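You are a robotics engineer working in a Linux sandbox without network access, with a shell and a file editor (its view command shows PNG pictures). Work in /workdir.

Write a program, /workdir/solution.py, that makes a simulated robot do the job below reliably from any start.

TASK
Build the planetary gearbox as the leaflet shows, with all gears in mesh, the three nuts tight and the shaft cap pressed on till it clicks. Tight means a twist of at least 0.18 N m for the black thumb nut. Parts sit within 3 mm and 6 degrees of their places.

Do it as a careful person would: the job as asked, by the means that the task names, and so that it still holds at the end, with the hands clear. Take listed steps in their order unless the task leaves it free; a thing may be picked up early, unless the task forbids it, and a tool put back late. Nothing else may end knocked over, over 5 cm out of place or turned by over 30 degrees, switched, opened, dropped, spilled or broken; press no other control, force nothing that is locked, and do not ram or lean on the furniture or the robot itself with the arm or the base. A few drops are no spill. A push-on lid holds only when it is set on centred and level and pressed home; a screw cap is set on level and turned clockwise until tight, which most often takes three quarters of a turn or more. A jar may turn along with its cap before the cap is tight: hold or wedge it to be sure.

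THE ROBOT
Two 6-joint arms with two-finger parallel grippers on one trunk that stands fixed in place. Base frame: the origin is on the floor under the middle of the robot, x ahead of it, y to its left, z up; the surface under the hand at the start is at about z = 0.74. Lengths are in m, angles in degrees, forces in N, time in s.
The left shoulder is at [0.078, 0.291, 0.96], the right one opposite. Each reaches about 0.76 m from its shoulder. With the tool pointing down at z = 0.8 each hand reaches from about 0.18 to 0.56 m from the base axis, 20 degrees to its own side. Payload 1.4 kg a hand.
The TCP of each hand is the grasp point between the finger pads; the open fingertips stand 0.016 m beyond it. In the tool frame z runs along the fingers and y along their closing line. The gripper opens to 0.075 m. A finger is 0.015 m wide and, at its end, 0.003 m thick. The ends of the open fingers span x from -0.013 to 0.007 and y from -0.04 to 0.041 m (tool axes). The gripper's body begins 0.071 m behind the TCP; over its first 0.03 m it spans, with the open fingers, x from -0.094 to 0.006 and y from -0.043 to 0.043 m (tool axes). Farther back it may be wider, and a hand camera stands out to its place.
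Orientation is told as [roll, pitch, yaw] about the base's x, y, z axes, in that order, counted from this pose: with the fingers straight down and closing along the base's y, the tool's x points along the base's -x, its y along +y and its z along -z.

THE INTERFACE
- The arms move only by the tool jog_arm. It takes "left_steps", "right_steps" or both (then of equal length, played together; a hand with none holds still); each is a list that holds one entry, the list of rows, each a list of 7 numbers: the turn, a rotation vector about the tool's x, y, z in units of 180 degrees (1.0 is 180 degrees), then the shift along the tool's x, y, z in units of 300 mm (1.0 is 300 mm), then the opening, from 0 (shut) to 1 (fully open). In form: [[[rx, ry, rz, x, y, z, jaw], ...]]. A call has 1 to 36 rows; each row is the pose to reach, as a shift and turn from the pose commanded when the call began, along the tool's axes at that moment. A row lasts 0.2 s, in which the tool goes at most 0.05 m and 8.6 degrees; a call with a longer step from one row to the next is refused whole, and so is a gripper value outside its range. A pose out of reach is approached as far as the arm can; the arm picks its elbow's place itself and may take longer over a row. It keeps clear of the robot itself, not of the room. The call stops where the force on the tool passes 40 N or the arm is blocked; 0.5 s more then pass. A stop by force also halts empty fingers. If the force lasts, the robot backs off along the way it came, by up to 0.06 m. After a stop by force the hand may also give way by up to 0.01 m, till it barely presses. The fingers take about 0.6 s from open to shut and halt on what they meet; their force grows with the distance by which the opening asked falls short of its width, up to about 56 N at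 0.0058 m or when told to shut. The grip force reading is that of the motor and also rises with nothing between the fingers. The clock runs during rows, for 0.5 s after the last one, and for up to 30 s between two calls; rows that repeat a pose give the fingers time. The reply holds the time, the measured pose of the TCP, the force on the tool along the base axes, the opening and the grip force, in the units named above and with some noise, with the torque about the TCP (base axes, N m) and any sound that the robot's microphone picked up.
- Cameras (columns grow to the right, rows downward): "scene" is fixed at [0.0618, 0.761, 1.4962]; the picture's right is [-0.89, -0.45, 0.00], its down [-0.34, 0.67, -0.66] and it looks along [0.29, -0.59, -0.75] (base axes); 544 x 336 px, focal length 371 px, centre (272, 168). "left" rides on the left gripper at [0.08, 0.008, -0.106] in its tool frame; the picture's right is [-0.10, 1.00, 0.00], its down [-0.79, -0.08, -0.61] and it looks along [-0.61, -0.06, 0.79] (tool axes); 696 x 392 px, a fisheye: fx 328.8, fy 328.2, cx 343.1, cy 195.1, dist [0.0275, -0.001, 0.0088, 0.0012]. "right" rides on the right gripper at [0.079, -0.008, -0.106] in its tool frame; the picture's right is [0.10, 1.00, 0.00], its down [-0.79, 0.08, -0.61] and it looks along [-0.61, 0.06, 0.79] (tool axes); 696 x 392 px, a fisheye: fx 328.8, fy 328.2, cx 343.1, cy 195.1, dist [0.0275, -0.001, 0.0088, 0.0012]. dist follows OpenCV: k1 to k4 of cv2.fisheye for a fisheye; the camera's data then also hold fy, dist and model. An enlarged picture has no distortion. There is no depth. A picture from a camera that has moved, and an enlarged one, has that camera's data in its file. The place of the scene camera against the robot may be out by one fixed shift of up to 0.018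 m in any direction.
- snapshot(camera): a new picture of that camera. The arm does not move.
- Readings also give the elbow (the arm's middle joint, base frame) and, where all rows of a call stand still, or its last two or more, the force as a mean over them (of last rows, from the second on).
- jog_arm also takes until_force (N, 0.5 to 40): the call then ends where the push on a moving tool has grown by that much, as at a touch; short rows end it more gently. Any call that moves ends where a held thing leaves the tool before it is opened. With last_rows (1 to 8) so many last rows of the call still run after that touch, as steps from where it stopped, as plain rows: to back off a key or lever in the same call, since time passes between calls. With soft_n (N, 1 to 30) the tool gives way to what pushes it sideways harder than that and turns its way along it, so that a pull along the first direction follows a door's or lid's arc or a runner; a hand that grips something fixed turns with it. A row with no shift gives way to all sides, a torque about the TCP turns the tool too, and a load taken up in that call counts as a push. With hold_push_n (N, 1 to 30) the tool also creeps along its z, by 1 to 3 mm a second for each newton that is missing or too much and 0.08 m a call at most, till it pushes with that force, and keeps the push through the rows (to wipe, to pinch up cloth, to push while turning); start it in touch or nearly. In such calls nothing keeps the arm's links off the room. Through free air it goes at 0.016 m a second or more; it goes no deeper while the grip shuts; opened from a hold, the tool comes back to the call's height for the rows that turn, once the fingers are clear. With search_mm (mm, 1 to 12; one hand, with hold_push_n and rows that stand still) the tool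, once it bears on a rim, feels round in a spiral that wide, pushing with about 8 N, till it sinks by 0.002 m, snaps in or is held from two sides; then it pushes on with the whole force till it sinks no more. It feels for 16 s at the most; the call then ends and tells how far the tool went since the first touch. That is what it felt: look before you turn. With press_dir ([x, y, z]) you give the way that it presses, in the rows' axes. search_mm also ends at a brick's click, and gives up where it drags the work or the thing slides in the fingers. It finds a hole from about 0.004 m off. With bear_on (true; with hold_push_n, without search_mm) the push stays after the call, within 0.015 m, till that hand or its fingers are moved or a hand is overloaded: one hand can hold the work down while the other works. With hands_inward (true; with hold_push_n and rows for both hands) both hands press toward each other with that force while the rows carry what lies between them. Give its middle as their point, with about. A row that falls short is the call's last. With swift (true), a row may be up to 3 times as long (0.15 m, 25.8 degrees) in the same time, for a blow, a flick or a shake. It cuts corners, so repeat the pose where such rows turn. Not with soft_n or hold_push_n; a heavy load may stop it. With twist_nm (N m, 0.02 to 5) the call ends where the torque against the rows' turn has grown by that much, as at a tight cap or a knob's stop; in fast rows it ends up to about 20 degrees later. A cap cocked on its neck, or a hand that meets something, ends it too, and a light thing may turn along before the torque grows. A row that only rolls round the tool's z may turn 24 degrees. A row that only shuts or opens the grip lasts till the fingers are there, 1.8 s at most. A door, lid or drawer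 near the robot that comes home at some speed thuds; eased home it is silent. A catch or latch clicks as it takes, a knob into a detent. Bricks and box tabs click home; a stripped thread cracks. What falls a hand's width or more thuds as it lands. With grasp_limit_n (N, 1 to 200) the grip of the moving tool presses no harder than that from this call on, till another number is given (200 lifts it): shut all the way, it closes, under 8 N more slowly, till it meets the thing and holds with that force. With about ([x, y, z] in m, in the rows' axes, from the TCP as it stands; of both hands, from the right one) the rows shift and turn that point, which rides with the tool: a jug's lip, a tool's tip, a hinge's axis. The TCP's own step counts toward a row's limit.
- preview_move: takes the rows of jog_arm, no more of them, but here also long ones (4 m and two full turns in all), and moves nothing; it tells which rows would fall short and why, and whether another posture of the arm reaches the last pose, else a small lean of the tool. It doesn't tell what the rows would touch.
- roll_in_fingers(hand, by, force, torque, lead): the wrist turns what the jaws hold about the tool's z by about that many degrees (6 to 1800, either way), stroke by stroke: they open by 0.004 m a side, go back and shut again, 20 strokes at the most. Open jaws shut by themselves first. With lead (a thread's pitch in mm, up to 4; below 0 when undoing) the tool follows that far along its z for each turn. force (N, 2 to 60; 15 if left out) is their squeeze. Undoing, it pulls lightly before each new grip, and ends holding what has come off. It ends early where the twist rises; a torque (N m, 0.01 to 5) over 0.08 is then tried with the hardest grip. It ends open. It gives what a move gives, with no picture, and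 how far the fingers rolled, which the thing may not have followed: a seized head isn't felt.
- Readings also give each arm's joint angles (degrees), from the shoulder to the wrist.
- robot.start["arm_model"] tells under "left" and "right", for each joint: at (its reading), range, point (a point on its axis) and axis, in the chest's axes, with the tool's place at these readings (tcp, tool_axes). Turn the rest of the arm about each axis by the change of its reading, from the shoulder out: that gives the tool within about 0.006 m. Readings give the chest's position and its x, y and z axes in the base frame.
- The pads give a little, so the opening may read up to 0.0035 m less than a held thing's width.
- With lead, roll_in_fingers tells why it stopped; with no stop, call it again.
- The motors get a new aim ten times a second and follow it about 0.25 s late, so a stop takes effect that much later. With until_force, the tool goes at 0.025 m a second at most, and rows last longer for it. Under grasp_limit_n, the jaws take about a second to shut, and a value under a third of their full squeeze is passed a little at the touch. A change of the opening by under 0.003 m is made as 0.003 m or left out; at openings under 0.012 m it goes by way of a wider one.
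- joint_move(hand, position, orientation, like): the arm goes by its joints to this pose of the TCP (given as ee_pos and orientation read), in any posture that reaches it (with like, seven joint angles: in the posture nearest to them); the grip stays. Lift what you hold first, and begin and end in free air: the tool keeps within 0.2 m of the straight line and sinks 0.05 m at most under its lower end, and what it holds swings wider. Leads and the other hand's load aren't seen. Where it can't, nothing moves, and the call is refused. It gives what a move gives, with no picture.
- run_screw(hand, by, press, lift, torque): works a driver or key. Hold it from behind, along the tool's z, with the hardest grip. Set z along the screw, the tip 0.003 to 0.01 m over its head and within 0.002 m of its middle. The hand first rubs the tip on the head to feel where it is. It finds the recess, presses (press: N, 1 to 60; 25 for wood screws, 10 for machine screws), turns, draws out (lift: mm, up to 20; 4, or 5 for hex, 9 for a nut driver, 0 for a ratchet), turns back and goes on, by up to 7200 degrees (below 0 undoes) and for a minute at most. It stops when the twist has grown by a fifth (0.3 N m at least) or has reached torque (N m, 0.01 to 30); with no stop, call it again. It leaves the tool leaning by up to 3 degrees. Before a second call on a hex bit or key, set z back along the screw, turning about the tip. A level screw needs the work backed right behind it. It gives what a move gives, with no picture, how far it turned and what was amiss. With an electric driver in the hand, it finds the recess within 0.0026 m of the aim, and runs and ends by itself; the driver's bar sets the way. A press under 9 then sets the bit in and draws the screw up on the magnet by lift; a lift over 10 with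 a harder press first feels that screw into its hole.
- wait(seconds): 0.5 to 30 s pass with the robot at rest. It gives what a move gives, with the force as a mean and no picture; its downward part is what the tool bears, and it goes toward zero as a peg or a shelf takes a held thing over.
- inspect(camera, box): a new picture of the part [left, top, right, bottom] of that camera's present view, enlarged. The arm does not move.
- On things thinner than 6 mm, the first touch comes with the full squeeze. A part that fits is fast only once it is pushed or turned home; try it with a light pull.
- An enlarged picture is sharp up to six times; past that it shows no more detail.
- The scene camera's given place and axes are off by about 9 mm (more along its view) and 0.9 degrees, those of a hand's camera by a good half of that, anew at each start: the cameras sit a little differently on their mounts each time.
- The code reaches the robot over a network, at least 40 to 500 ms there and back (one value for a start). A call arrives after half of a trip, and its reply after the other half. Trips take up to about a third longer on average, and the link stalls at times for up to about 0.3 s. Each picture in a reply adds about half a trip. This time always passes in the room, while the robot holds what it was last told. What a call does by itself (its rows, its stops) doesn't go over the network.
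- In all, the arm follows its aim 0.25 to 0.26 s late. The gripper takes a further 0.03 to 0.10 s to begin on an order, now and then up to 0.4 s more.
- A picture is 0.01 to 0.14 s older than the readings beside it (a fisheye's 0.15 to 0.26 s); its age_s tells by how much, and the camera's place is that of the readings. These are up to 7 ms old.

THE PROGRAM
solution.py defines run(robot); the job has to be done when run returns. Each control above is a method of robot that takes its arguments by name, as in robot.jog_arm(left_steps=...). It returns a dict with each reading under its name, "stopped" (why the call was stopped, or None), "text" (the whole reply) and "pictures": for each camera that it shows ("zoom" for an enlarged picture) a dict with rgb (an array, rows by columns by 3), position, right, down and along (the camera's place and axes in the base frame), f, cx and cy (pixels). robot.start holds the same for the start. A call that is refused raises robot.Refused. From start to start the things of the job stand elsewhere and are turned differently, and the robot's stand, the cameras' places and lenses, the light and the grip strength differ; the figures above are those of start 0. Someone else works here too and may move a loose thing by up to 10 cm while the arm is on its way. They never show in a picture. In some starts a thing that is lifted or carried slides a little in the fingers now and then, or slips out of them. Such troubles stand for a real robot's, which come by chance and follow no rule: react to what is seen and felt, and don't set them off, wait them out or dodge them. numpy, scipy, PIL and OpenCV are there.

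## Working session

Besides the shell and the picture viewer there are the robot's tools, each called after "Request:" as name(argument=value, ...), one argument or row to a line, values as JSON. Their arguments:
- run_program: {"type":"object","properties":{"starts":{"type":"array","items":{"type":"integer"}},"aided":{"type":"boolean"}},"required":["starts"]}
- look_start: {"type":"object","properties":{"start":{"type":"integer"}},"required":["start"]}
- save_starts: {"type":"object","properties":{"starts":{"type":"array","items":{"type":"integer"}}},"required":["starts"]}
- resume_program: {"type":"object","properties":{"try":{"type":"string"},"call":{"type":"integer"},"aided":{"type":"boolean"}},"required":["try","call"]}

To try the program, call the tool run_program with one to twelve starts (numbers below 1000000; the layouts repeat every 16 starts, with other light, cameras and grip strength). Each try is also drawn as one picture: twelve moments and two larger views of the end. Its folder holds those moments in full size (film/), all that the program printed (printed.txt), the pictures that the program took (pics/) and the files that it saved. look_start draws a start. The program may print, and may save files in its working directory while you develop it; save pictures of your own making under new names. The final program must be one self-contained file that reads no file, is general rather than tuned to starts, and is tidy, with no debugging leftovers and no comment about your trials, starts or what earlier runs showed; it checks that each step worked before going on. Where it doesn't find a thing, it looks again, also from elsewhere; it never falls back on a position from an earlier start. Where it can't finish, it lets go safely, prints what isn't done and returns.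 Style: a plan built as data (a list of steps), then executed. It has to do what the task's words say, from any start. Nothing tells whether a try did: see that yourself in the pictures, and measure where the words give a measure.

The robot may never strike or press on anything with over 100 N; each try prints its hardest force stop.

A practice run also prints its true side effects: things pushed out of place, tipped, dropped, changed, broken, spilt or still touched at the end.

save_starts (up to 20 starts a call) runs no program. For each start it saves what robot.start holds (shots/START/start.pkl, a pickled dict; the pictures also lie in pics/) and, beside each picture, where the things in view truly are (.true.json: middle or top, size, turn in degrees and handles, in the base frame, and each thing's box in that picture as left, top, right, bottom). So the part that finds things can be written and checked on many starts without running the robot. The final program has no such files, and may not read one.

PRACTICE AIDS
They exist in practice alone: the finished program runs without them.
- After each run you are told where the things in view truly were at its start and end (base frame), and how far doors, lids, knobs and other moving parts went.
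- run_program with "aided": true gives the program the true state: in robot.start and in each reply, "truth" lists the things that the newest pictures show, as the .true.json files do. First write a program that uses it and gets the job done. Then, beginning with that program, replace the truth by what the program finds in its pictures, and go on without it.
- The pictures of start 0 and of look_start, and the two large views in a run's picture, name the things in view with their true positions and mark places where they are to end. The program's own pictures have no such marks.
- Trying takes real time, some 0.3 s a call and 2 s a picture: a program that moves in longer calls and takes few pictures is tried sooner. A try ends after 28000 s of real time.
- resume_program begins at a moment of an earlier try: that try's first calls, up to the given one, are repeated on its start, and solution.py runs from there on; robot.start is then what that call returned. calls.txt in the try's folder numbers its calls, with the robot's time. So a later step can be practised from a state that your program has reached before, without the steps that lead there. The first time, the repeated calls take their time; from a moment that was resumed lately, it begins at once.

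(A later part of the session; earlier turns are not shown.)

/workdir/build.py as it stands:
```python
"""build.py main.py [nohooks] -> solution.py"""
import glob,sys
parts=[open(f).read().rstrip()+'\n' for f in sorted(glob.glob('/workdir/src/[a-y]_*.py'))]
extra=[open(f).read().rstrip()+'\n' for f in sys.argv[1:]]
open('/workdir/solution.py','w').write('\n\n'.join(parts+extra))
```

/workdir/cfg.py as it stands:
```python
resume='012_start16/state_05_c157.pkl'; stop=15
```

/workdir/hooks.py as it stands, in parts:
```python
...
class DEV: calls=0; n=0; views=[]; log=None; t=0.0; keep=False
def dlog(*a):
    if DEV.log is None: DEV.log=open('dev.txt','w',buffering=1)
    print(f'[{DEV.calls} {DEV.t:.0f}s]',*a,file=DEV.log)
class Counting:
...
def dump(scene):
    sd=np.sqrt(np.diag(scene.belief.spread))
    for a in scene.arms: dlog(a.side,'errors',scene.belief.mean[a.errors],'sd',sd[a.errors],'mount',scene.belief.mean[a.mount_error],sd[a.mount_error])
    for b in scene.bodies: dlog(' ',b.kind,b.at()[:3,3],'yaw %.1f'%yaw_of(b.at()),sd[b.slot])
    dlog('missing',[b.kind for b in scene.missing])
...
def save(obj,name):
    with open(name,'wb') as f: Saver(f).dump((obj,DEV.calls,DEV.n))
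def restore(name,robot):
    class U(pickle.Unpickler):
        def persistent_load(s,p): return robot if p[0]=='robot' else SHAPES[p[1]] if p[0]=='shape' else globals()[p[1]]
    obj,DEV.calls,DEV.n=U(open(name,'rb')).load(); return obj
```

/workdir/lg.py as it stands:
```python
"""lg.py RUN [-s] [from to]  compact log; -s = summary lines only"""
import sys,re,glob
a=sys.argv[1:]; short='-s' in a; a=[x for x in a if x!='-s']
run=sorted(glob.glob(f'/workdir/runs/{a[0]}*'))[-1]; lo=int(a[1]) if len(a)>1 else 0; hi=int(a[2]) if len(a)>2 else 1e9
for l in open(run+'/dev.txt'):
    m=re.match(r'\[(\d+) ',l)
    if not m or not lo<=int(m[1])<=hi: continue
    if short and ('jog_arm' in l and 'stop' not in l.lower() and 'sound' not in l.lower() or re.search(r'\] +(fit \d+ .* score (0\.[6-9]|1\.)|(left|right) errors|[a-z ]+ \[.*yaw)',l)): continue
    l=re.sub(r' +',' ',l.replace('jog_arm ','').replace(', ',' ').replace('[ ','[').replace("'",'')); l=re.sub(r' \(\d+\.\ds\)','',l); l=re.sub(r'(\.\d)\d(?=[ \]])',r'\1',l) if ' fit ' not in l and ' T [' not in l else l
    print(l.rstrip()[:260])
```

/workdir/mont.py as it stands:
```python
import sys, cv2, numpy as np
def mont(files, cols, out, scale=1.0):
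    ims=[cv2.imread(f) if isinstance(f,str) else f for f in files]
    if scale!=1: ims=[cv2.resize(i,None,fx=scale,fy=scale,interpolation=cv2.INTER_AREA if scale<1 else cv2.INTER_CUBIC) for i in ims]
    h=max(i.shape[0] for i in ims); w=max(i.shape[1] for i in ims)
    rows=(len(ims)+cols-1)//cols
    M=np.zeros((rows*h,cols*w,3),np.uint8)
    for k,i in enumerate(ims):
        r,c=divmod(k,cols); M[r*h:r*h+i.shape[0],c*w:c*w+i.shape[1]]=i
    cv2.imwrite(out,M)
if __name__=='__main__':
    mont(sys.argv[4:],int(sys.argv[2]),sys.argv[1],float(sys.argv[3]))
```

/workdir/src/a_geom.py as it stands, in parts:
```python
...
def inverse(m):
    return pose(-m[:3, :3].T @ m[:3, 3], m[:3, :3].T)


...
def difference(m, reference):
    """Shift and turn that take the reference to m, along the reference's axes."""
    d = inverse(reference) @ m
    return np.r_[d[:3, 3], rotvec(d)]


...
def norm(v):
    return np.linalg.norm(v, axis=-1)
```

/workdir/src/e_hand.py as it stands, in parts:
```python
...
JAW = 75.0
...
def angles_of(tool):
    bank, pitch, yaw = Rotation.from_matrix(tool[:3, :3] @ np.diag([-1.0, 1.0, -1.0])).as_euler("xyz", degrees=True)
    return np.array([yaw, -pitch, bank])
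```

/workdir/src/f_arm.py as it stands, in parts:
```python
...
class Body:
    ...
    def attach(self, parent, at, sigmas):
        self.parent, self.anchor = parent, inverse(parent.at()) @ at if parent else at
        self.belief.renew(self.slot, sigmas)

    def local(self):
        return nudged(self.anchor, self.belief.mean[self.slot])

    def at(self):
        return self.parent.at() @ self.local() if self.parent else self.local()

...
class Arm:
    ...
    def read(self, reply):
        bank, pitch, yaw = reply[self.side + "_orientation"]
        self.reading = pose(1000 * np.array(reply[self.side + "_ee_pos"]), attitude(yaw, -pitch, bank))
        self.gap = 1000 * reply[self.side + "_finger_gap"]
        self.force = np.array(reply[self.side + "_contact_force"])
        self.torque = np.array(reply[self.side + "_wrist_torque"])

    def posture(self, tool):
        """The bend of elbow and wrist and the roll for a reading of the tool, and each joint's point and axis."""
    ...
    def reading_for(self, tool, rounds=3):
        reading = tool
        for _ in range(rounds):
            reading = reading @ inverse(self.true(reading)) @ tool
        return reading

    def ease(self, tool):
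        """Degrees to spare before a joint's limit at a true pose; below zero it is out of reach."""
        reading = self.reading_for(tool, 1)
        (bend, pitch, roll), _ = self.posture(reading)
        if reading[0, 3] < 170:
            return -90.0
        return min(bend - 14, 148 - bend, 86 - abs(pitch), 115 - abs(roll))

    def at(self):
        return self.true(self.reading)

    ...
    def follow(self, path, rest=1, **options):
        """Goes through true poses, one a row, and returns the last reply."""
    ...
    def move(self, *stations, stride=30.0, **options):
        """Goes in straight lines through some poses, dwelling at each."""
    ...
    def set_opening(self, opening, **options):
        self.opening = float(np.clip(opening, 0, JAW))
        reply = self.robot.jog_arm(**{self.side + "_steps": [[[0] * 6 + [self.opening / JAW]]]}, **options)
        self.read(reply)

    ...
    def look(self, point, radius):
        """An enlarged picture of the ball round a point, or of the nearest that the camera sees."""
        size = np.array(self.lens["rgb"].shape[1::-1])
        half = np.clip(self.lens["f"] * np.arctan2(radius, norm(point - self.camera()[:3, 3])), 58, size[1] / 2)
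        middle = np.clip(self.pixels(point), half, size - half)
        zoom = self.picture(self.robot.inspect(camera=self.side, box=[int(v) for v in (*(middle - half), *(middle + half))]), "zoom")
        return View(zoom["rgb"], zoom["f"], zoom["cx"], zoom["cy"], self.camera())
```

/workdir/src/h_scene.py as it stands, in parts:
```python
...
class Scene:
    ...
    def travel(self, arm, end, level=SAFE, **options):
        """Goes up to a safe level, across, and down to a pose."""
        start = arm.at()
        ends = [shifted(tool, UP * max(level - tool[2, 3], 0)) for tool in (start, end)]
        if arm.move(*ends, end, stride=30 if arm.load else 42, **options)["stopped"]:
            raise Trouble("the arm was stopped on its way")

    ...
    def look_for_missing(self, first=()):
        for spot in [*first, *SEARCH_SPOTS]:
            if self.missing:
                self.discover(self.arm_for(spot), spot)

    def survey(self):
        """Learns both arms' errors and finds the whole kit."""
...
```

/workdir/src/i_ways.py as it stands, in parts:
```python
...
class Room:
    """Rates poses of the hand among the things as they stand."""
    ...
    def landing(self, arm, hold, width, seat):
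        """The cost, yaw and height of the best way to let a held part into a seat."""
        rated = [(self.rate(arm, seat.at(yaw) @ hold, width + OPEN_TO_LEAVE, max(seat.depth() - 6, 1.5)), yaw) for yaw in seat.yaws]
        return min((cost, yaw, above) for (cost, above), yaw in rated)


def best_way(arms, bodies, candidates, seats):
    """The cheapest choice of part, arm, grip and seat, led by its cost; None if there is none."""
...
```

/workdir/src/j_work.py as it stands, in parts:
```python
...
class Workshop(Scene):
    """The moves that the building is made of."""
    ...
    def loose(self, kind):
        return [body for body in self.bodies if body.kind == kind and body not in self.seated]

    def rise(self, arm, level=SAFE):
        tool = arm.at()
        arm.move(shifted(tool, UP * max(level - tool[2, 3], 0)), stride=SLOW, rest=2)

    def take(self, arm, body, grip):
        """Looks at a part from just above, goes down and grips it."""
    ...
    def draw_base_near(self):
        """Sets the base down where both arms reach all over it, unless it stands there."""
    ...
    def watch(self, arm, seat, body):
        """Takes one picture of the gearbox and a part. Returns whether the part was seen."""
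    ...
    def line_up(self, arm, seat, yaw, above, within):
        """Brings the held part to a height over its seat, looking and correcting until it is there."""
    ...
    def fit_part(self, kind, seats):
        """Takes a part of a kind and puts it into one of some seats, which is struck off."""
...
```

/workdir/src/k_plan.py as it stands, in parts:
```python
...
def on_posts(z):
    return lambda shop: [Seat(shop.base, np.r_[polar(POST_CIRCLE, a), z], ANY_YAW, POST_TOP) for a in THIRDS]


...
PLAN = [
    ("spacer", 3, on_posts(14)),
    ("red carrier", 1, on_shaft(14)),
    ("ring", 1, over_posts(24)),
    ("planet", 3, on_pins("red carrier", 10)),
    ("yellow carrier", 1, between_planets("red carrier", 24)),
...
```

```bash
cd /workdir && cat > m_dev.py <<'EOF'
import traceback
def run(robot):
    robot=Counting(robot); DEV.keep=False
    cfg=dict(resume=None,stop=20,extra=None); exec(open('/workdir/cfg.py').read(),cfg)
    if cfg['resume']:
        shop=restore('/workdir/runs/'+cfg['resume'],robot)
        for a in shop.arms:
            if a.side+'_ee_pos' in robot.start: a.read(robot.start)
    else:
        shop=Workshop(robot,['base']+[k for k,n,_ in PLAN for _ in range(n)]); shop.survey(); dump(shop); shop.draw_base_near(); shop.k=0
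    steps=[(k,f,n) for k,n,f in PLAN for _ in range(n)]
    fails=0
    while len(shop.seated)<cfg['stop'] and fails<3:
        k=len(shop.seated); kind,f,n=steps[k]; save(shop,f'state_{k:02d}_c{DEV.calls}.pkl'); dlog('STEP',k,kind)
        seats=[s for s in f(shop) if not any(b.kind==kind and norm(b.at()[:3,3]-s.at(0)[:3,3])<6 for b in shop.seated)]
        try: shop.fit_part(kind,seats)
        except Trouble as e:
            print('TROUBLE',e); dlog('TROUBLE',e); fails+=1
            if not shop.missing: break
            shop.working.opening=JAW; shop.look_for_missing([b.at()[:2,3] for b in shop.missing])
    save(shop,f'state_{len(shop.seated):02d}_c{DEV.calls}.pkl')
    if cfg['extra']: exec(open('/workdir/'+cfg['extra']).read(),globals()); extra(shop,robot)
    print('seated',len(shop.seated))
EOF
python build.py hooks.py m_dev.py; echo "resume='013_start16/state_12_c280.pkl'; stop=15" > cfg.py
```

```text
(no output)
```

Request:
resume_program(
  try="013_start16",
  call=280,
)

```text
start 16: the program ran to its end; ended at 585 s after 57 calls; force stops 0; side effects: none; picture: runs/014_start16/film.png
truly, at the start (base frame, m): gearbox base middle [0.459, 0.153, 0.795], turned -80.0 degrees; red planet carrier middle [0.341, 0.321, 0.758], turned -81.0 degrees; yellow planet carrier middle [0.511, 0.327, 0.767], turned -106.0 degrees; ring gear middle [0.36, 0.48, 0.758], turned -119.0 degrees; planet gear middle [0.337, -0.01, 0.753], turned -90.0 degrees; planet gear middle [0.337, -0.078, 0.753], turned -73.0 degrees; planet gear middle [0.337, -0.146, 0.753], turned -56.0 degrees; ring gear middle [0.509, 0.492, 0.758], turned -91.0 degrees; planet gear middle [0.405, -0.014, 0.753], turned -81.0 degrees; planet gear middle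 [0.405, -0.082, 0.753], turned -64.0 degrees; planet gear middle [0.405, -0.15, 0.753], turned -47.0 degrees; sun gear middle [0.34, -0.22, 0.767], turned -90.0 degrees; gearbox bridge middle [0.512, -0.185, 0.748], turned -82.0 degrees; crank handle middle [0.551, -0.074, 0.76], turned -148.0 degrees; white spacer middle [0.404, 0.389, 0.749], turned -91.0 degrees; white spacer middle [0.425, 0.341, 0.749], turned -91.0 degrees
truly, at the end (base frame, m): gearbox base middle [0.381, 0.15, 0.795], turned -80.0 degrees; red planet carrier middle [0.379, 0.143, 0.768], turned -19.0 degrees; yellow planet carrier middle [0.376, 0.155, 0.787], turned -135.0 degrees; ring gear middle [0.376, 0.156, 0.778], turned 40.0 degrees; planet gear middle [0.362, 0.172, 0.773], turned -52.0 degrees; planet gear middle [0.411, 0.156, 0.773], turned 7.0 degrees; planet gear middle [0.41, 0.158, 0.801], turned 27.0 degrees; ring gear middle [0.379, 0.142, 0.806], turned 160.0 degrees; planet gear middle [0.372, 0.121, 0.773], turned 68.0 degrees; planet gear middle [0.36, 0.171, 0.801], turned -32.0 degrees; planet gear middle [0.373, 0.121, 0.801], turned 89.0 degrees; sun gear middle [0.381, 0.15, 0.815], turned -118.0 degrees; gearbox bridge middle [0.397, 0.153, 0.824], turned -80.0 degrees; crank handle middle [0.551, -0.074, 0.76], turned -148.0 degrees; white spacer middle [0.36, 0.091, 0.759], turned 119.0 degrees; white spacer middle [0.342, 0.197, 0.759], turned -64.0 degrees
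seated 15
```

```bash
cd /workdir
cat > x1.py <<'EOF'
def extra(shop,robot):
    seats=on_posts(88)(shop)
    cost,body,arm,grip,seat=best_way(shop.arms,shop.bodies,shop.loose('nut'),seats)
    dlog('WAY',arm.side,grip.tilt,cost)
    shop.take(arm,body,grip)
    room=Room([o for o in shop.bodies if o is not body]); cost,yaw,above=room.landing(arm,inverse(body.local()),grip.width,seat)
    tool=lambda h,y=yaw: seat.at(y,h)@inverse(body.local())
    shop.rise(arm,tool(34)[2,3]); shop.travel(arm,tool(34),rest=2)
    shop.line_up(arm,seat,yaw,17,1.0)
    save((shop,arm,body,grip,seat,yaw),f'nut_a_c{DEV.calls}.pkl')
    r=arm.move(tool(14),tool(-1),stride=1.5,until_force=10)
    dlog('touch',r['stopped'],difference(body.at(),seat.at(yaw)))
    shop.watch(arm,seat,body); dlog('seen',difference(body.at(),seat.at(yaw)))
    save((shop,arm,body,grip,seat,yaw),f'nut_b_c{DEV.calls}.pkl')
    h=difference(body.at(),seat.at(yaw))[2]
    arm.load=None; arm.set_opening(grip.width+10); body.attach(shop.base,body.at(),[.5,.5,3,2,2,3])
    shop.watch(arm,seat,body); dlog('released',difference(body.at(),seat.at(yaw)))
    save((shop,arm,body,grip,seat,yaw),f'nut_c_c{DEV.calls}.pkl')
    arm.look(body.at()[:3,3],20)
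EOF
ls runs/014_start16/*.pkl; echo "resume='014_start16/state_15_c337.pkl'; stop=15; extra='x1.py'" > cfg.py
```

```text
runs/014_start16/state_12_c280.pkl
runs/014_start16/state_13_c297.pkl
runs/014_start16/state_14_c318.pkl
runs/014_start16/state_15_c337.pkl
```

Request:
resume_program(
  try="014_start16",
  call=337,
)

```text
start 16: the program ran to its end; ended at 614 s after 16 calls; force stops 0; side effects: none; picture: runs/015_start16/film.png
truly, at the start (base frame, m): gearbox base middle [0.459, 0.153, 0.795], turned -80.0 degrees; red planet carrier middle [0.341, 0.321, 0.758], turned -81.0 degrees; yellow planet carrier middle [0.511, 0.327, 0.767], turned -106.0 degrees; ring gear middle [0.36, 0.48, 0.758], turned -119.0 degrees; planet gear middle [0.337, -0.01, 0.753], turned -90.0 degrees; planet gear middle [0.337, -0.078, 0.753], turned -73.0 degrees; planet gear middle [0.337, -0.146, 0.753], turned -56.0 degrees; ring gear middle [0.509, 0.492, 0.758], turned -91.0 degrees; planet gear middle [0.405, -0.014, 0.753], turned -81.0 degrees; planet gear middle [0.405, -0.082, 0.753], turned -64.0 degrees; planet gear middle [0.405, -0.15, 0.753], turned -47.0 degrees; sun gear middle [0.34, -0.22, 0.767], turned -90.0 degrees; gearbox bridge middle [0.512, -0.185, 0.748], turned -82.0 degrees; crank handle middle [0.551, -0.074, 0.76], turned -148.0 degrees; white spacer middle [0.404, 0.389, 0.749], turned -91.0 degrees; white spacer middle [0.425, 0.341, 0.749], turned -91.0 degrees
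truly, at the end (base frame, m): gearbox base middle [0.381, 0.15, 0.795], turned -80.0 degrees; red planet carrier middle [0.379, 0.143, 0.768], turned -19.0 degrees; yellow planet carrier middle [0.376, 0.155, 0.787], turned -135.0 degrees; ring gear middle [0.376, 0.156, 0.778], turned 40.0 degrees; planet gear middle [0.362, 0.172, 0.773], turned -53.0 degrees; planet gear middle [0.411, 0.156, 0.773], turned 7.0 degrees; planet gear middle [0.41, 0.158, 0.801], turned 27.0 degrees; ring gear middle [0.379, 0.142, 0.806], turned 160.0 degrees; planet gear middle [0.372, 0.121, 0.773], turned 68.0 degrees; planet gear middle [0.36, 0.171, 0.801], turned -31.0 degrees; planet gear middle [0.373, 0.121, 0.801], turned 89.0 degrees; sun gear middle [0.381, 0.15, 0.815], turned -119.0 degrees; gearbox bridge middle [0.396, 0.153, 0.824], turned -81.0 degrees; crank handle middle [0.551, -0.074, 0.76], turned -148.0 degrees; white spacer middle [0.36, 0.091, 0.759], turned 119.0 degrees; white spacer middle [0.342, 0.197, 0.759], turned -64.0 degrees
seated 15
```

```bash
cd /workdir && python lg.py 015 | grep -v "fit .* \(base\|bridge\)"; cd runs/015_start16; ls *.pkl; python ../../mont.py /workdir/v/a.jpg 3 0.7 $(ls fits/*nut* | tail -2) $(ls pics/*zoom.png | tail -1)
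```

```text
[337 0s] WAY left 20 0.6944444444444445
[338 591s] right 19 [268.5 -437.9 965.9] [-2.1 2.7 -28.1] F [-0.9 0.3 0.2] T [-0.01 -0.01 -0.06] gap 25.9 0.0
[339 595s] left 18 [475.5 -16.2 803.9] [0.0 -23.4 -30.2] F [-2.3 1.7 1.7] T [0.02 0.0 0.02] gap 41.3 0.0
[340 595s] fit 376 l nut score 0.87 n 241 d [1.12 -0.07 -1.18 0.1 0.06 -0.09] at [483.42 -3.29 744.21] yaw -14.7
[341 598s] left 8 [476.5 -13.7 771. ] [0.0 -23.0 -30.6] F [0.4 0.5 1.2] T [0.04 -0.01 0.03] gap 41.3 0.0
[342 599s] left 3 [474.7 -13.3 768.2] [0.1 -23.3 -30.7] F [2.7 -3.4 -1.0] T [0.01 0.04 0.0] gap 41.3 0.0
[343 600s] left 1 [475.3 -13.1 769. ] [0.1 -23.3 -30.7] F [-2.3 1.1 0.3] T [-0.02 0.0 0.02] gap 24.5 56.1
[344 603s] left 12 [474.6 -10. 885.3] [0.2 -23.2 -30.6] F [1.9 -1.3 -1.2] T [-0.02 -0.03 0.04] gap 24.5 56.5
[345 606s] left 12 [440. 152.1 883.2] [-0.1 -22.8 -6.1] F [2.3 0.4 2.3] T [0.01 0.07 -0.04] gap 24.5 55.6
[346 606s] fit 380 l nut score 0.80 n 155 d [2.17 -0.76 1.78 -0.06 -0.43 0.04] at [447.65 158.99 863.63] yaw 9.9
[347 608s] left 6 [436.2 155.6 864. ] [-0.1 -22.9 -6.0] F [0.6 -0.1 0.6] T [-0.03 0.0 0.01] gap 24.5 56.5
[348 608s] fit 384 l nut score 0.79 n 155 d [0.63 -0.32 -0.37 -0.21 -0.13 0.06] at [443.87 162.42 843.71] yaw 10.1
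[349 611s] left 14 {until_force: 10} [435.9 156.2 861.4] [0.1 -22.5 -6.3] F [-1.9 -0.5 1.2] T [0.01 0.01 0.02] gap 24.5 55.7 stopped in row 6 (left hand): the force on the tool changed by as much as was asked; the commanded pose now lies on the rows line as fa
[349 611s] touch stopped in row 6 (left hand): the force on the tool changed by as much as was asked; the commanded pose now lies on the rows line as far along as the tool got [0.2 0.3 14.3 -0.0 -0.0 0. ]
[350 611s] fit 387 l nut score 0.83 n 155 d [0.42 -0.17 -0.26 -0.1 -0.12 0.1 ] at [443.64 162.64 841.22] yaw 9.9
[350 611s] seen [-0.1 0.0 14.4 -0.2 -0.1 0.0]
[351 613s] left 1 [436.2 155.8 860.6] [0.2 -22.1 -6.4] F [-3.1 1.0 0.4] T [0.0 -0.01 -0.01] gap 35.5 0.0
[352 613s] fit 391 l nut score 0.26 n 237 d [0.03 0.75 -0.96 -1.22 -1.43 -0.35] at [443.79 163.09 839.45] yaw 9.5
[352 613s] fit 392 l nut score 0.37 n 248 d [-2.05 2.39 -14.82 -2.89 -5.82 11.82] at [441.39 164.39 825.6 ] yaw 21.7
[352 613s] released [0.4 -0.2 13.4 0.0 0.2 0.0]
nut_a_c348.pkl
nut_b_c350.pkl
nut_c_c352.pkl
state_15_c337.pkl
```

View /workdir/v/a.jpg

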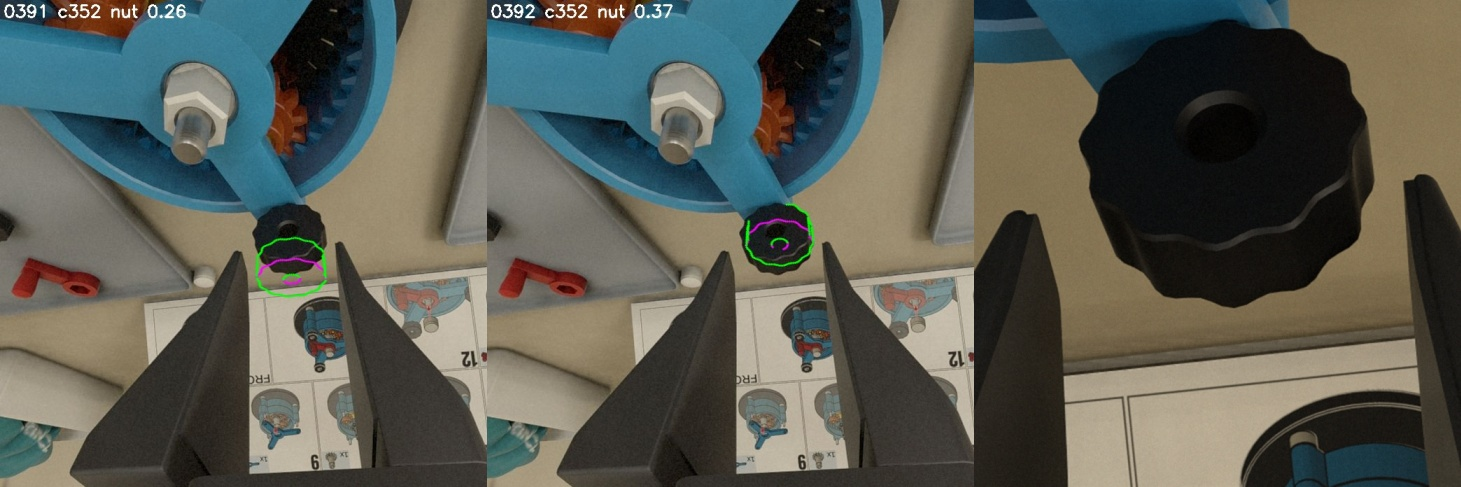

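```bash
cd /workdir && cat > m_x.py <<'EOF'
def run(robot):
    robot=Counting(robot)
    cfg={}; exec(open('/workdir/cfg.py').read(),cfg)
    state=restore('/workdir/runs/'+cfg['resume'],robot); shop=state[0] if isinstance(state,tuple) else state
    for a in shop.arms:
        if a.side+'_ee_pos' in robot.start: a.read(robot.start)
    exec(open('/workdir/'+cfg['extra']).read(),globals()); extra(state,robot)
EOF
cat > x2.py <<'EOF'
def extra(state,robot):
    shop,arm,body,grip,seat,yaw=state
    tool=lambda h,y=0: seat.at(yaw+y,h)@inverse(body.local())
    def where(tag): dlog(tag,difference(body.at(),seat.at(yaw)))
    for h in (12,10,8,6,4):
        arm.move(tool(h),stride=1.0,rest=3); where(f'cmd {h}')
        if arm.force[2]>12: break
    shop.watch(arm,seat,body); where('seen')
    save(state,f'nut_b_c{DEV.calls}.pkl')
    h=difference(body.at(),seat.at(yaw))[2]
    for y in (-20,-40,-60,-80):
        arm.move(tool(h-1.5,y),rest=3); where(f'turn {y}')
    shop.watch(arm,seat,body); where('seen')
    arm.load=None; arm.set_opening(grip.width+10); body.attach(shop.base,body.at(),[.5,.5,3,2,2,3])
    shop.watch(arm,seat,body); where('released')
    save(state,f'nut_c_c{DEV.calls}.pkl')
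    arm.look(body.at()[:3,3],20)
EOF
python build.py hooks.py m_x.py; echo "resume='015_start16/nut_a_c348.pkl'; extra='x2.py'" > cfg.py
```

```text
(no output)
```

Request:
resume_program(
  try="015_start16",
  call=348,
)

```text
start 16: the program ran to its end; ended at 633 s after 14 calls; force stops 0; side effects: none; picture: runs/016_start16/film.png
truly, at the start (base frame, m): gearbox base middle [0.459, 0.153, 0.795], turned -80.0 degrees; red planet carrier middle [0.341, 0.321, 0.758], turned -81.0 degrees; yellow planet carrier middle [0.511, 0.327, 0.767], turned -106.0 degrees; ring gear middle [0.36, 0.48, 0.758], turned -119.0 degrees; planet gear middle [0.337, -0.01, 0.753], turned -90.0 degrees; planet gear middle [0.337, -0.078, 0.753], turned -73.0 degrees; planet gear middle [0.337, -0.146, 0.753], turned -56.0 degrees; ring gear middle [0.509, 0.492, 0.758], turned -91.0 degrees; planet gear middle [0.405, -0.014, 0.753], turned -81.0 degrees; planet gear middle [0.405, -0.082, 0.753], turned -64.0 degrees; planet gear middle [0.405, -0.15, 0.753], turned -47.0 degrees; sun gear middle [0.34, -0.22, 0.767], turned -90.0 degrees; gearbox bridge middle [0.512, -0.185, 0.748], turned -82.0 degrees; crank handle middle [0.551, -0.074, 0.76], turned -148.0 degrees; white spacer middle [0.404, 0.389, 0.749], turned -91.0 degrees; white spacer middle [0.425, 0.341, 0.749], turned -91.0 degrees
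truly, at the end (base frame, m): gearbox base middle [0.381, 0.15, 0.795], turned -80.0 degrees; yellow planet carrier middle [0.376, 0.155, 0.787], turned -135.0 degrees; ring gear middle [0.376, 0.156, 0.778], turned 40.0 degrees; planet gear middle [0.41, 0.158, 0.801], turned 30.0 degrees; ring gear middle [0.379, 0.142, 0.806], turned 160.0 degrees; planet gear middle [0.372, 0.122, 0.773], turned 68.0 degrees; planet gear middle [0.36, 0.171, 0.801], turned -31.0 degrees; planet gear middle [0.374, 0.121, 0.801], turned 91.0 degrees; sun gear middle [0.381, 0.15, 0.815], turned -119.0 degrees; gearbox bridge middle [0.396, 0.153, 0.824], turned -80.0 degrees; crank handle middle [0.551, -0.074, 0.76], turned -148.0 degrees; white spacer middle [0.341, 0.197, 0.759], turned -64.0 degrees; white spacer middle [0.443, 0.161, 0.759], turned -29.0 degrees; black thumb nut middle [0.442, 0.161, 0.841], turned -144.0 degrees; black thumb nut middle [0.475, -0.063, 0.751], turned -90.0 degrees; black thumb nut middle [0.403, -0.237, 0.751], turned -90.0 degrees
```

```bash
cd /workdir && python lg.py 016 | grep -v "fit .* \(base\|bridge\)"; cd runs/016_start16; ls *.pkl; python ../../mont.py /workdir/v/a.jpg 3 0.6 $(ls fits/*nut* | tail -2) $(ls pics/*zoom.png | tail -1)
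```

```text
[349 611s] left 8 [435.3 156.2 860.5] [0.0 -22.5 -6.4] F [-2.0 0.6 5.9] T [0.01 0.08 0.0] gap 24.5 56.1
[349 611s] cmd 12 [-0.4 0.4 13.4 -0.1 -0.0 -0.1]
[350 613s] left 7 [435.6 156.5 859.9] [0.1 -22.3 -6.4] F [-4.0 1.0 10.6] T [0.02 0.06 0.02] gap 24.5 56.1
[350 613s] cmd 10 [-0.1 0.7 12.8 -0.0 0.1 -0.1 ]
[351 615s] left 8 [437.8 154.9 854.2] [0.2 -22.7 -6.5] F [-2.0 1.7 7.1] T [-0.02 -0.02 0.0] gap 24.5 56.0
[351 615s] cmd 8 [1.8 -1.0 7.0 -0.0 -0.2 -0.1]
[352 617s] left 6 [437.6 155.1 853.8] [0.3 -23.0 -6.4] F [-2.2 0.3 9.6] T [0.2 0.12 -0.06] gap 24.5 55.6
[352 617s] cmd 6 [1.7 -0.7 6.6 -0.0 -0.5 -0.0]
[353 619s] left 7 [438. 155.8 853.5] [0.2 -23.0 -6.2] F [-1.8 0.0 12.2] T [-0.07 -0.09 -0.03] gap 24.5 56.1
[353 619s] cmd 4 [2.2 -0.1 6.3 -0.1 -0.5 0.1]
[354 619s] fit 388 l nut score 0.82 n 156 d [0.57 -0.26 -0.35 0.01 0.22 0.18] at [446.47 162.25 834.11] yaw 10.1
[354 619s] seen [2.6 -1.1 7.4 -0.2 -0.6 -0.1]
[355 622s] left 7 [438. 156.6 853.3] [1.2 -23.0 -26.0] F [0.0 -1.1 13.5] T [0.09 0.07 0.09] gap 24.5 56.2
[355 622s] turn -20 [ 1.9 -1.9 6.7 -0.2 -0.6 -19.5]
[356 624s] left 7 [439.4 158.9 852.7] [1.8 -22.4 -47.1] F [-5.3 2.3 12.7] T [-0.1 -0.07 0.01] gap 24.5 56.2
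[356 624s] turn -40 [ 1.7 -1.5 6.2 -0.5 -0.2 -40.3]
[357 626s] left 7 [440.3 159.5 851.9] [2.8 -21.8 -66.6] F [-1.3 0.7 14.0] T [-0.12 0.11 0.05] gap 24.5 56.5
[357 626s] turn -60 [ 0.8 -1.8 5.7 -0.4 -0.4 -59.4]
[358 628s] left 7 [441.2 160.7 851.3] [3.0 -20.6 -87.8] F [-0.6 -1.0 13.2] T [-0.03 0.16 0.07] gap 24.5 55.7
[358 628s] turn -80 [-0.1 -0.9 5.7 -0.4 -0.1 -80.4]
[359 628s] fit 392 l nut score 0.80 n 155 d [0.08 -0.05 0.05 -0.13 0.04 0.22] at [442.92 160.8 834.25] yaw -70.2
[359 628s] seen [-0.4 -2.8 7.3 -0.5 -0.3 -80.4]
[360 631s] left 1 [442.9 159.2 853.5] [3.5 -21.1 -87.9] F [0.6 -0.1 0.0] T [0.0 -0.04 -0.03] gap 35.5 0.1
[361 631s] fit 397 l nut score 0.86 n 237 d [-6.45 -2.07 -1.4 -0.63 -0.3 4.01] at [444.73 158.29 835.67] yaw -70.0
[361 631s] released [-0.5 -2.9 5.9 -1.4 -0.7 -76.8]
nut_b_c354.pkl
nut_c_c361.pkl
```

View /workdir/v/a.jpg

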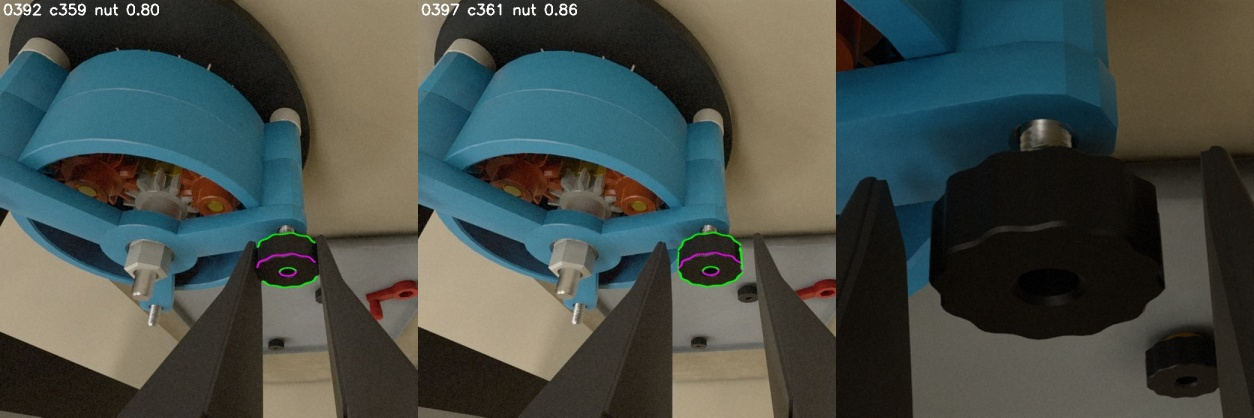

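```bash
cd /workdir && cat > x3.py <<'EOF'
def extra(state,robot):
    shop,arm,body,grip,seat,yaw=state
    DEV.keep=True
    def truth():
        for t in DEV.truth:
            if 'nut' in str(t) or 'cap' in str(t): dlog(t)
    shop.watch(arm,seat,body); truth()
    def where(tag): dlog(tag,difference(body.at(),seat.at(yaw)))
    h=6.0
    for stroke in range(14):
        tool=lambda h,y=0: seat.at(yaw+y,h)@grip.hold
        arm.opening=grip.width+10
        arm.move(tool(h+1,-80),tool(h+1,60),rest=2)
        arm.set_opening(0)
        r=arm.follow([tool(h-1.5,y) for y in np.linspace(60,-80,19)[1:]],rest=2,twist_nm=0.3)
        got=difference(arm.at()@inverse(grip.hold),seat.at(yaw)); dlog('stroke',stroke,got,r['stopped'])
        arm.set_opening(grip.width+10)
        body.attach(shop.base,seat.at(yaw+got[5],h),[.5,.5,2,1,1,10])
        shop.watch(arm,seat,body); where('released'); dlog([t['middle'] for t in DEV.truth if 'nut' in str(t)])
        h=max(h-0.4,-1)
        if r['stopped']: break
    save(state,f'nut_d_c{DEV.calls}.pkl'); pickle.dump(DEV.views,open('views.pkl','wb'))
    arm.look(body.at()[:3,3],20)
EOF
echo "resume='016_start16/nut_c_c361.pkl'; extra='x3.py'" > cfg.py
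```

```text
(no output)
```

Request:
resume_program(
  try="016_start16",
  call=361,
  aided=true,
)

```text
start 16: the program crashed; ended at 645 s after 6 calls; force stops 0; side effects: gb nut0 is still touched; picture: runs/017_start16/film.png
truly, at the start (base frame, m): gearbox base middle [0.459, 0.153, 0.795], turned -80.0 degrees; red planet carrier middle [0.341, 0.321, 0.758], turned -81.0 degrees; yellow planet carrier middle [0.511, 0.327, 0.767], turned -106.0 degrees; ring gear middle [0.36, 0.48, 0.758], turned -119.0 degrees; planet gear middle [0.337, -0.01, 0.753], turned -90.0 degrees; planet gear middle [0.337, -0.078, 0.753], turned -73.0 degrees; planet gear middle [0.337, -0.146, 0.753], turned -56.0 degrees; ring gear middle [0.509, 0.492, 0.758], turned -91.0 degrees; planet gear middle [0.405, -0.014, 0.753], turned -81.0 degrees; planet gear middle [0.405, -0.082, 0.753], turned -64.0 degrees; planet gear middle [0.405, -0.15, 0.753], turned -47.0 degrees; sun gear middle [0.34, -0.22, 0.767], turned -90.0 degrees; gearbox bridge middle [0.512, -0.185, 0.748], turned -82.0 degrees; crank handle middle [0.551, -0.074, 0.76], turned -148.0 degrees; white spacer middle [0.404, 0.389, 0.749], turned -91.0 degrees; white spacer middle [0.425, 0.341, 0.749], turned -91.0 degrees
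truly, at the end (base frame, m): gearbox base middle [0.404, 0.161, 0.798], turned -92.0 degrees; red planet carrier middle [0.398, 0.154, 0.771], turned -30.0 degrees; yellow planet carrier middle [0.399, 0.167, 0.79], turned -146.0 degrees; ring gear middle [0.399, 0.169, 0.781], turned 28.0 degrees; planet gear middle [0.388, 0.187, 0.778], turned -64.0 degrees; planet gear middle [0.432, 0.161, 0.775], turned -4.0 degrees; planet gear middle [0.434, 0.163, 0.803], turned 19.0 degrees; ring gear middle [0.4, 0.155, 0.809], turned 148.0 degrees; planet gear middle [0.387, 0.135, 0.778], turned 54.0 degrees; planet gear middle [0.388, 0.186, 0.806], turned -42.0 degrees; planet gear middle [0.391, 0.135, 0.805], turned 77.0 degrees; sun gear middle [0.405, 0.161, 0.818], turned -131.0 degrees; gearbox bridge middle [0.421, 0.161, 0.826], turned -92.0 degrees; crank handle middle [0.551, -0.074, 0.76], turned -148.0 degrees; white spacer middle [0.372, 0.216, 0.764], turned -76.0 degrees; white spacer middle [0.463, 0.159, 0.758], turned -40.0 degrees
Traceback (most recent call last):
  File "solution.py", line 1441, in run
    exec(open('/workdir/'+cfg['extra']).read(),globals()); extra(state,robot)
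                                                           ~~~~~^^^^^^^^^^^^^
  File "<string>", line 19, in extra
  File "solution.py", line 1254, in watch
    raise Trouble("the gearbox isn't where it was")
<run_path>.Trouble: the gearbox isn't where it was
```

```bash
cd /workdir && python lg.py 017 | grep -v "fit .* \(base\|bridge\|nut\)" | grep -v "left 1 "
```

```text
[363 638s] left 26 [412.4 153.7 846.7] [-0.2 -18.3 48.9] F [-6.7 -0.1 7.6] T [0.0 -0.01 -0.19] gap 35.5 0.0
[365 644s] left 20 {twist_nm: 0.3} [443.2 173.5 850.8] [3.8 -15.7 -88.4] F [-4.2 4.7 1.4] T [0.07 -0.08 0.03] gap 0.0 43.0
[365 644s] stroke 0 [ 2.4 20.1 1.1 4.7 2.4 -78.0] None
```

```bash
cd /workdir && python lg.py 017; python lg.py 016 359 361 | grep -v "fit.*nut"; tail -8 runs/017_start16/calls.txt
```

```text
[362 0s] fit 398 l base score 0.71 n 195 d [0.2 -0.06 0.23 -0. -0.08 -0.24] at [383.84 151.03 739.99] yaw 6.6
[362 0s] fit 399 l base score 0.72 n 190 d [0.22 -0.06 0.27 -0.01 -0.07 -1.64] at [383.85 151.03 740.04] yaw 5.2
[362 0s] fit 400 l bridge score 0.47 n 479 d [-0.27 0.09 0.25 0.14 0.27 1.22] at [383.44 151.27 819.91] yaw 7.9
[362 0s] fit 401 l bridge score 0.47 n 479 d [-0.27 0.09 0.25 0.14 0.27 1.22] at [383.44 151.27 819.91] yaw 7.9
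[362 0s] fit 402 l nut score 0.85 n 237 d [-3.56 0.9 2.16 0.06 0.25 0.26] at [444.48 158.78 835.83] yaw -69.9
[363 638s] left 26 [412.4 153.7 846.7] [-0.2 -18.3 48.9] F [-6.7 -0.1 7.6] T [0.0 -0.01 -0.19] gap 35.5 0.0
[364 639s] left 1 [420.7 149.3 847.3] [-2.2 -18.9 50.5] F [-4.6 -2.1 5.4] T [0.01 0.05 -0.06] gap 0.0 43.2
[365 644s] left 20 {twist_nm: 0.3} [443.2 173.5 850.8] [3.8 -15.7 -88.4] F [-4.2 4.7 1.4] T [0.07 -0.08 0.03] gap 0.0 43.0
[365 644s] stroke 0 [ 2.4 20.1 1.1 4.7 2.4 -78.0] None
[366 645s] left 1 [436.7 172.1 850.3] [2.2 -16.5 -88.1] F [-2.3 1.8 3.5] T [-0.01 -0.17 0.0] gap 35.8 0.0
[367 645s] fit 403 l base score 0.16 n 132 d [-1.34 -0.74 -0.08 -0. 0.11 -0.07] at [382.43 150.26 739.84] yaw 6.6
[367 645s] fit 404 l base score 0.19 n 164 d [ 2.76 -12.61 -0.14 0.02 0.03 -3.26] at [387.89 138.95 739.79] yaw 3.5
[367 645s] fit 405 l bridge score 0.27 n 354 d [-0.01 0.96 -0.49 0.2 0.17 0.73] at [383.52 152.35 819.2 ] yaw 7.5
[367 645s] fit 406 l bridge score 0.27 n 354 d [-0.01 0.96 -0.49 0.2 0.17 0.73] at [383.52 152.35 819.2 ] yaw 7.5
[359 628s] fit 389 l base score 0.66 n 228 d [-1.42 2.48 -1.31 0.28 0.34 0.12] at [380.2 154.48 737.74] yaw 10.3
[359 628s] fit 390 l base score 0.56 n 249 d [-1.45 2.48 -1.42 0.24 0.35 -4.84] at [380.16 154.47 737.64] yaw 5.3
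[359 628s] fit 391 l bridge score 0.88 n 467 d [-0.15 0.18 -0.34 0.06 -0.03 0.11] at [381.9 153.12 818.56] yaw 10.3
[359 628s] seen [-0.4 -2.8 7.3 -0.5 -0.3 -80.4]
[360 631s] left 1 [442.9 159.2 853.5] [3.5 -21.1 -87.9] F [0.6 -0.1 0.0] T [0.0 -0.04 -0.03] gap 35.5 0.1
[361 631s] fit 393 l base score 0.23 n 202 d [0.02 0.29 0.29 -0.04 -0.07 -0.02] at [381.64 153.25 739.28] yaw 10.2
[361 631s] fit 394 l base score 0.66 n 196 d [2.31 -2.61 1.06 -0.2 -0.35 -3.86] at [384.4 150.8 740.04] yaw 6.4
[361 631s] fit 395 l bridge score 0.49 n 501 d [-0.37 0.17 0.35 0.19 0.24 1.37] at [383.78 151.09 819.95] yaw 7.8
[361 631s] fit 396 l bridge score 0.49 n 501 d [-0.37 0.17 0.35 0.19 0.24 1.37] at [383.78 151.09 819.95] yaw 7.8
[361 631s] released [-0.5 -2.9 5.9 -1.4 -0.7 -76.8]
360 630.8 s jog_arm
361 630.9 s inspect
362 631.0 s inspect
363 638.3 s jog_arm
364 639.2 s jog_arm
365 643.8 s jog_arm
366 644.8 s jog_arm
367 644.8 s inspect
```

```bash
cd /workdir/runs/017_start16 && ls film | tr '\n' ' '; python ../../mont.py /workdir/v/a.jpg 3 0.8 $(ls film/* | tail -6); cat > /workdir/t11.py <<'EOF'
from load import *
exec(open('hooks.py').read())
class R: pass
shop,arm,body,grip,seat,yaw=restore('runs/016_start16/nut_c_c361.pkl',R())
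for y in range(-80,61,20):
    t=seat.at(yaw+y,7)@grip.hold; r=arm.reading_for(t); print(y,r[:3,3],angles_of(r),arm.ease(t),np.array(arm.posture(r)[0]))
EOF
cd /workdir; python t11.py
```

```text
00_608s.png 01_608s.png 02_608s.png 03_644s.png 04_644s.png 05_644s.png 06_644s.png 07_644s.png 08_644s.png 09_645s.png 10_645s.png 11_645s.png -80 [442.31 155.58 855.05] [-90.17  20.37   2.95] 40.93719264696185 [82.49 45.11 69.19]
-60 [441.35 155.25 855.7 ] [-70.    21.34   2.73] 48.99474419197051 [86.87 37.06 48.05]
-40 [440.38 154.5  856.23] [-49.71  22.17   2.1 ] 54.734486257715275 [89.92 31.33 27.53]
-20 [439.54 153.4  856.55] [-29.32  22.72   1.15] 56.549201562010595 [91.37 28.56  7.57]
0 [438.97 152.11 856.62] [-8.92 22.88  0.06] 56.779591612978166 [ 91.14  29.01 -12.21]
20 [438.75 150.78 856.44] [11.42 22.65 -0.98] 53.46269847358427 [ 89.23  32.63 -32.26]
40 [438.91 149.59 856.03] [31.63 22.1  -1.81] 47.0390633137322 [ 85.79  39.06 -52.87]
60 [439.38 148.67 855.47] [51.68 21.34 -2.35] 38.57033560644234 [ 81.15  47.53 -74.03]
```

View /workdir/v/a.jpg

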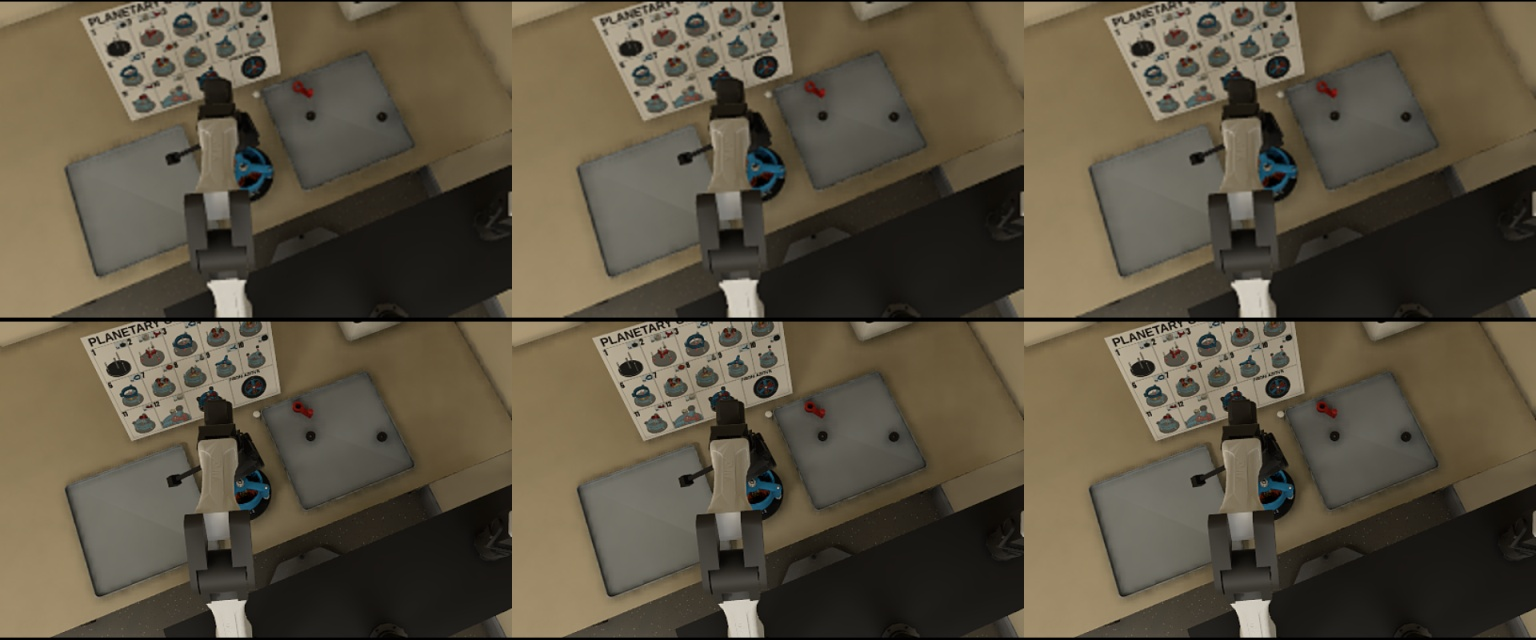

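```bash
cd /workdir
python - <<'EOF'
import cv2,glob,numpy as np
f=sorted(glob.glob('/workdir/runs/016_start16/pics/*zoom.png'))[-1]
im=cv2.imread(f); print(im.shape)
a=im[520:696,520:696]; a=cv2.resize((255*(a/255)**0.5).astype(np.uint8),None,fx=3,fy=3,interpolation=cv2.INTER_CUBIC)
b=cv2.resize((255*(im[120:620,100:600]/255)**0.45).astype(np.uint8),(528,528))
cv2.imwrite('/workdir/v/a.jpg',np.hstack([a,b]))
EOF
cat t8.py | head -30
```

```text
(696, 696, 3)
from load import *
V=pickle.load(open('runs/009_start16/views.pkl','rb'))
def nut(p): return Shape([Slab([polar(p['r']+p['a']*np.cos(np.radians(12*FLUTES)),FLUTES),hole(p['h'])],0.5,p['z'],0.7,tone=-1)],30)
def cap(p): return Shape([Slab([circle(p['r'])],0.3,p['z1'],0.5),Slab([circle(p['r2'])],p['z1'],p['z2'],0.5)],0)
for kind,mk,par,z in (('nut',nut,dict(r=12.6,a=.43,h=3.6,z=9.7),741.8),('cap',cap,dict(r=9,z1=11,r2=8.8,z2=13.5),738.6)):
    E=[e for e in V if e['kind']==kind and e['score']>.7 and e['n']>29]; print(len(E),[e['n'] for e in E])
    vs=[vw(e) for e in E]; pr=[(upright((*e['at'][:2,3],z),yaw_of(e['at'])),spread_of((8,8,.5),(.2,.2,5))) for e in E]
    solve_shape(mk,par,vs,[e['at'] for e in E],list(par),prior=pr)
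```

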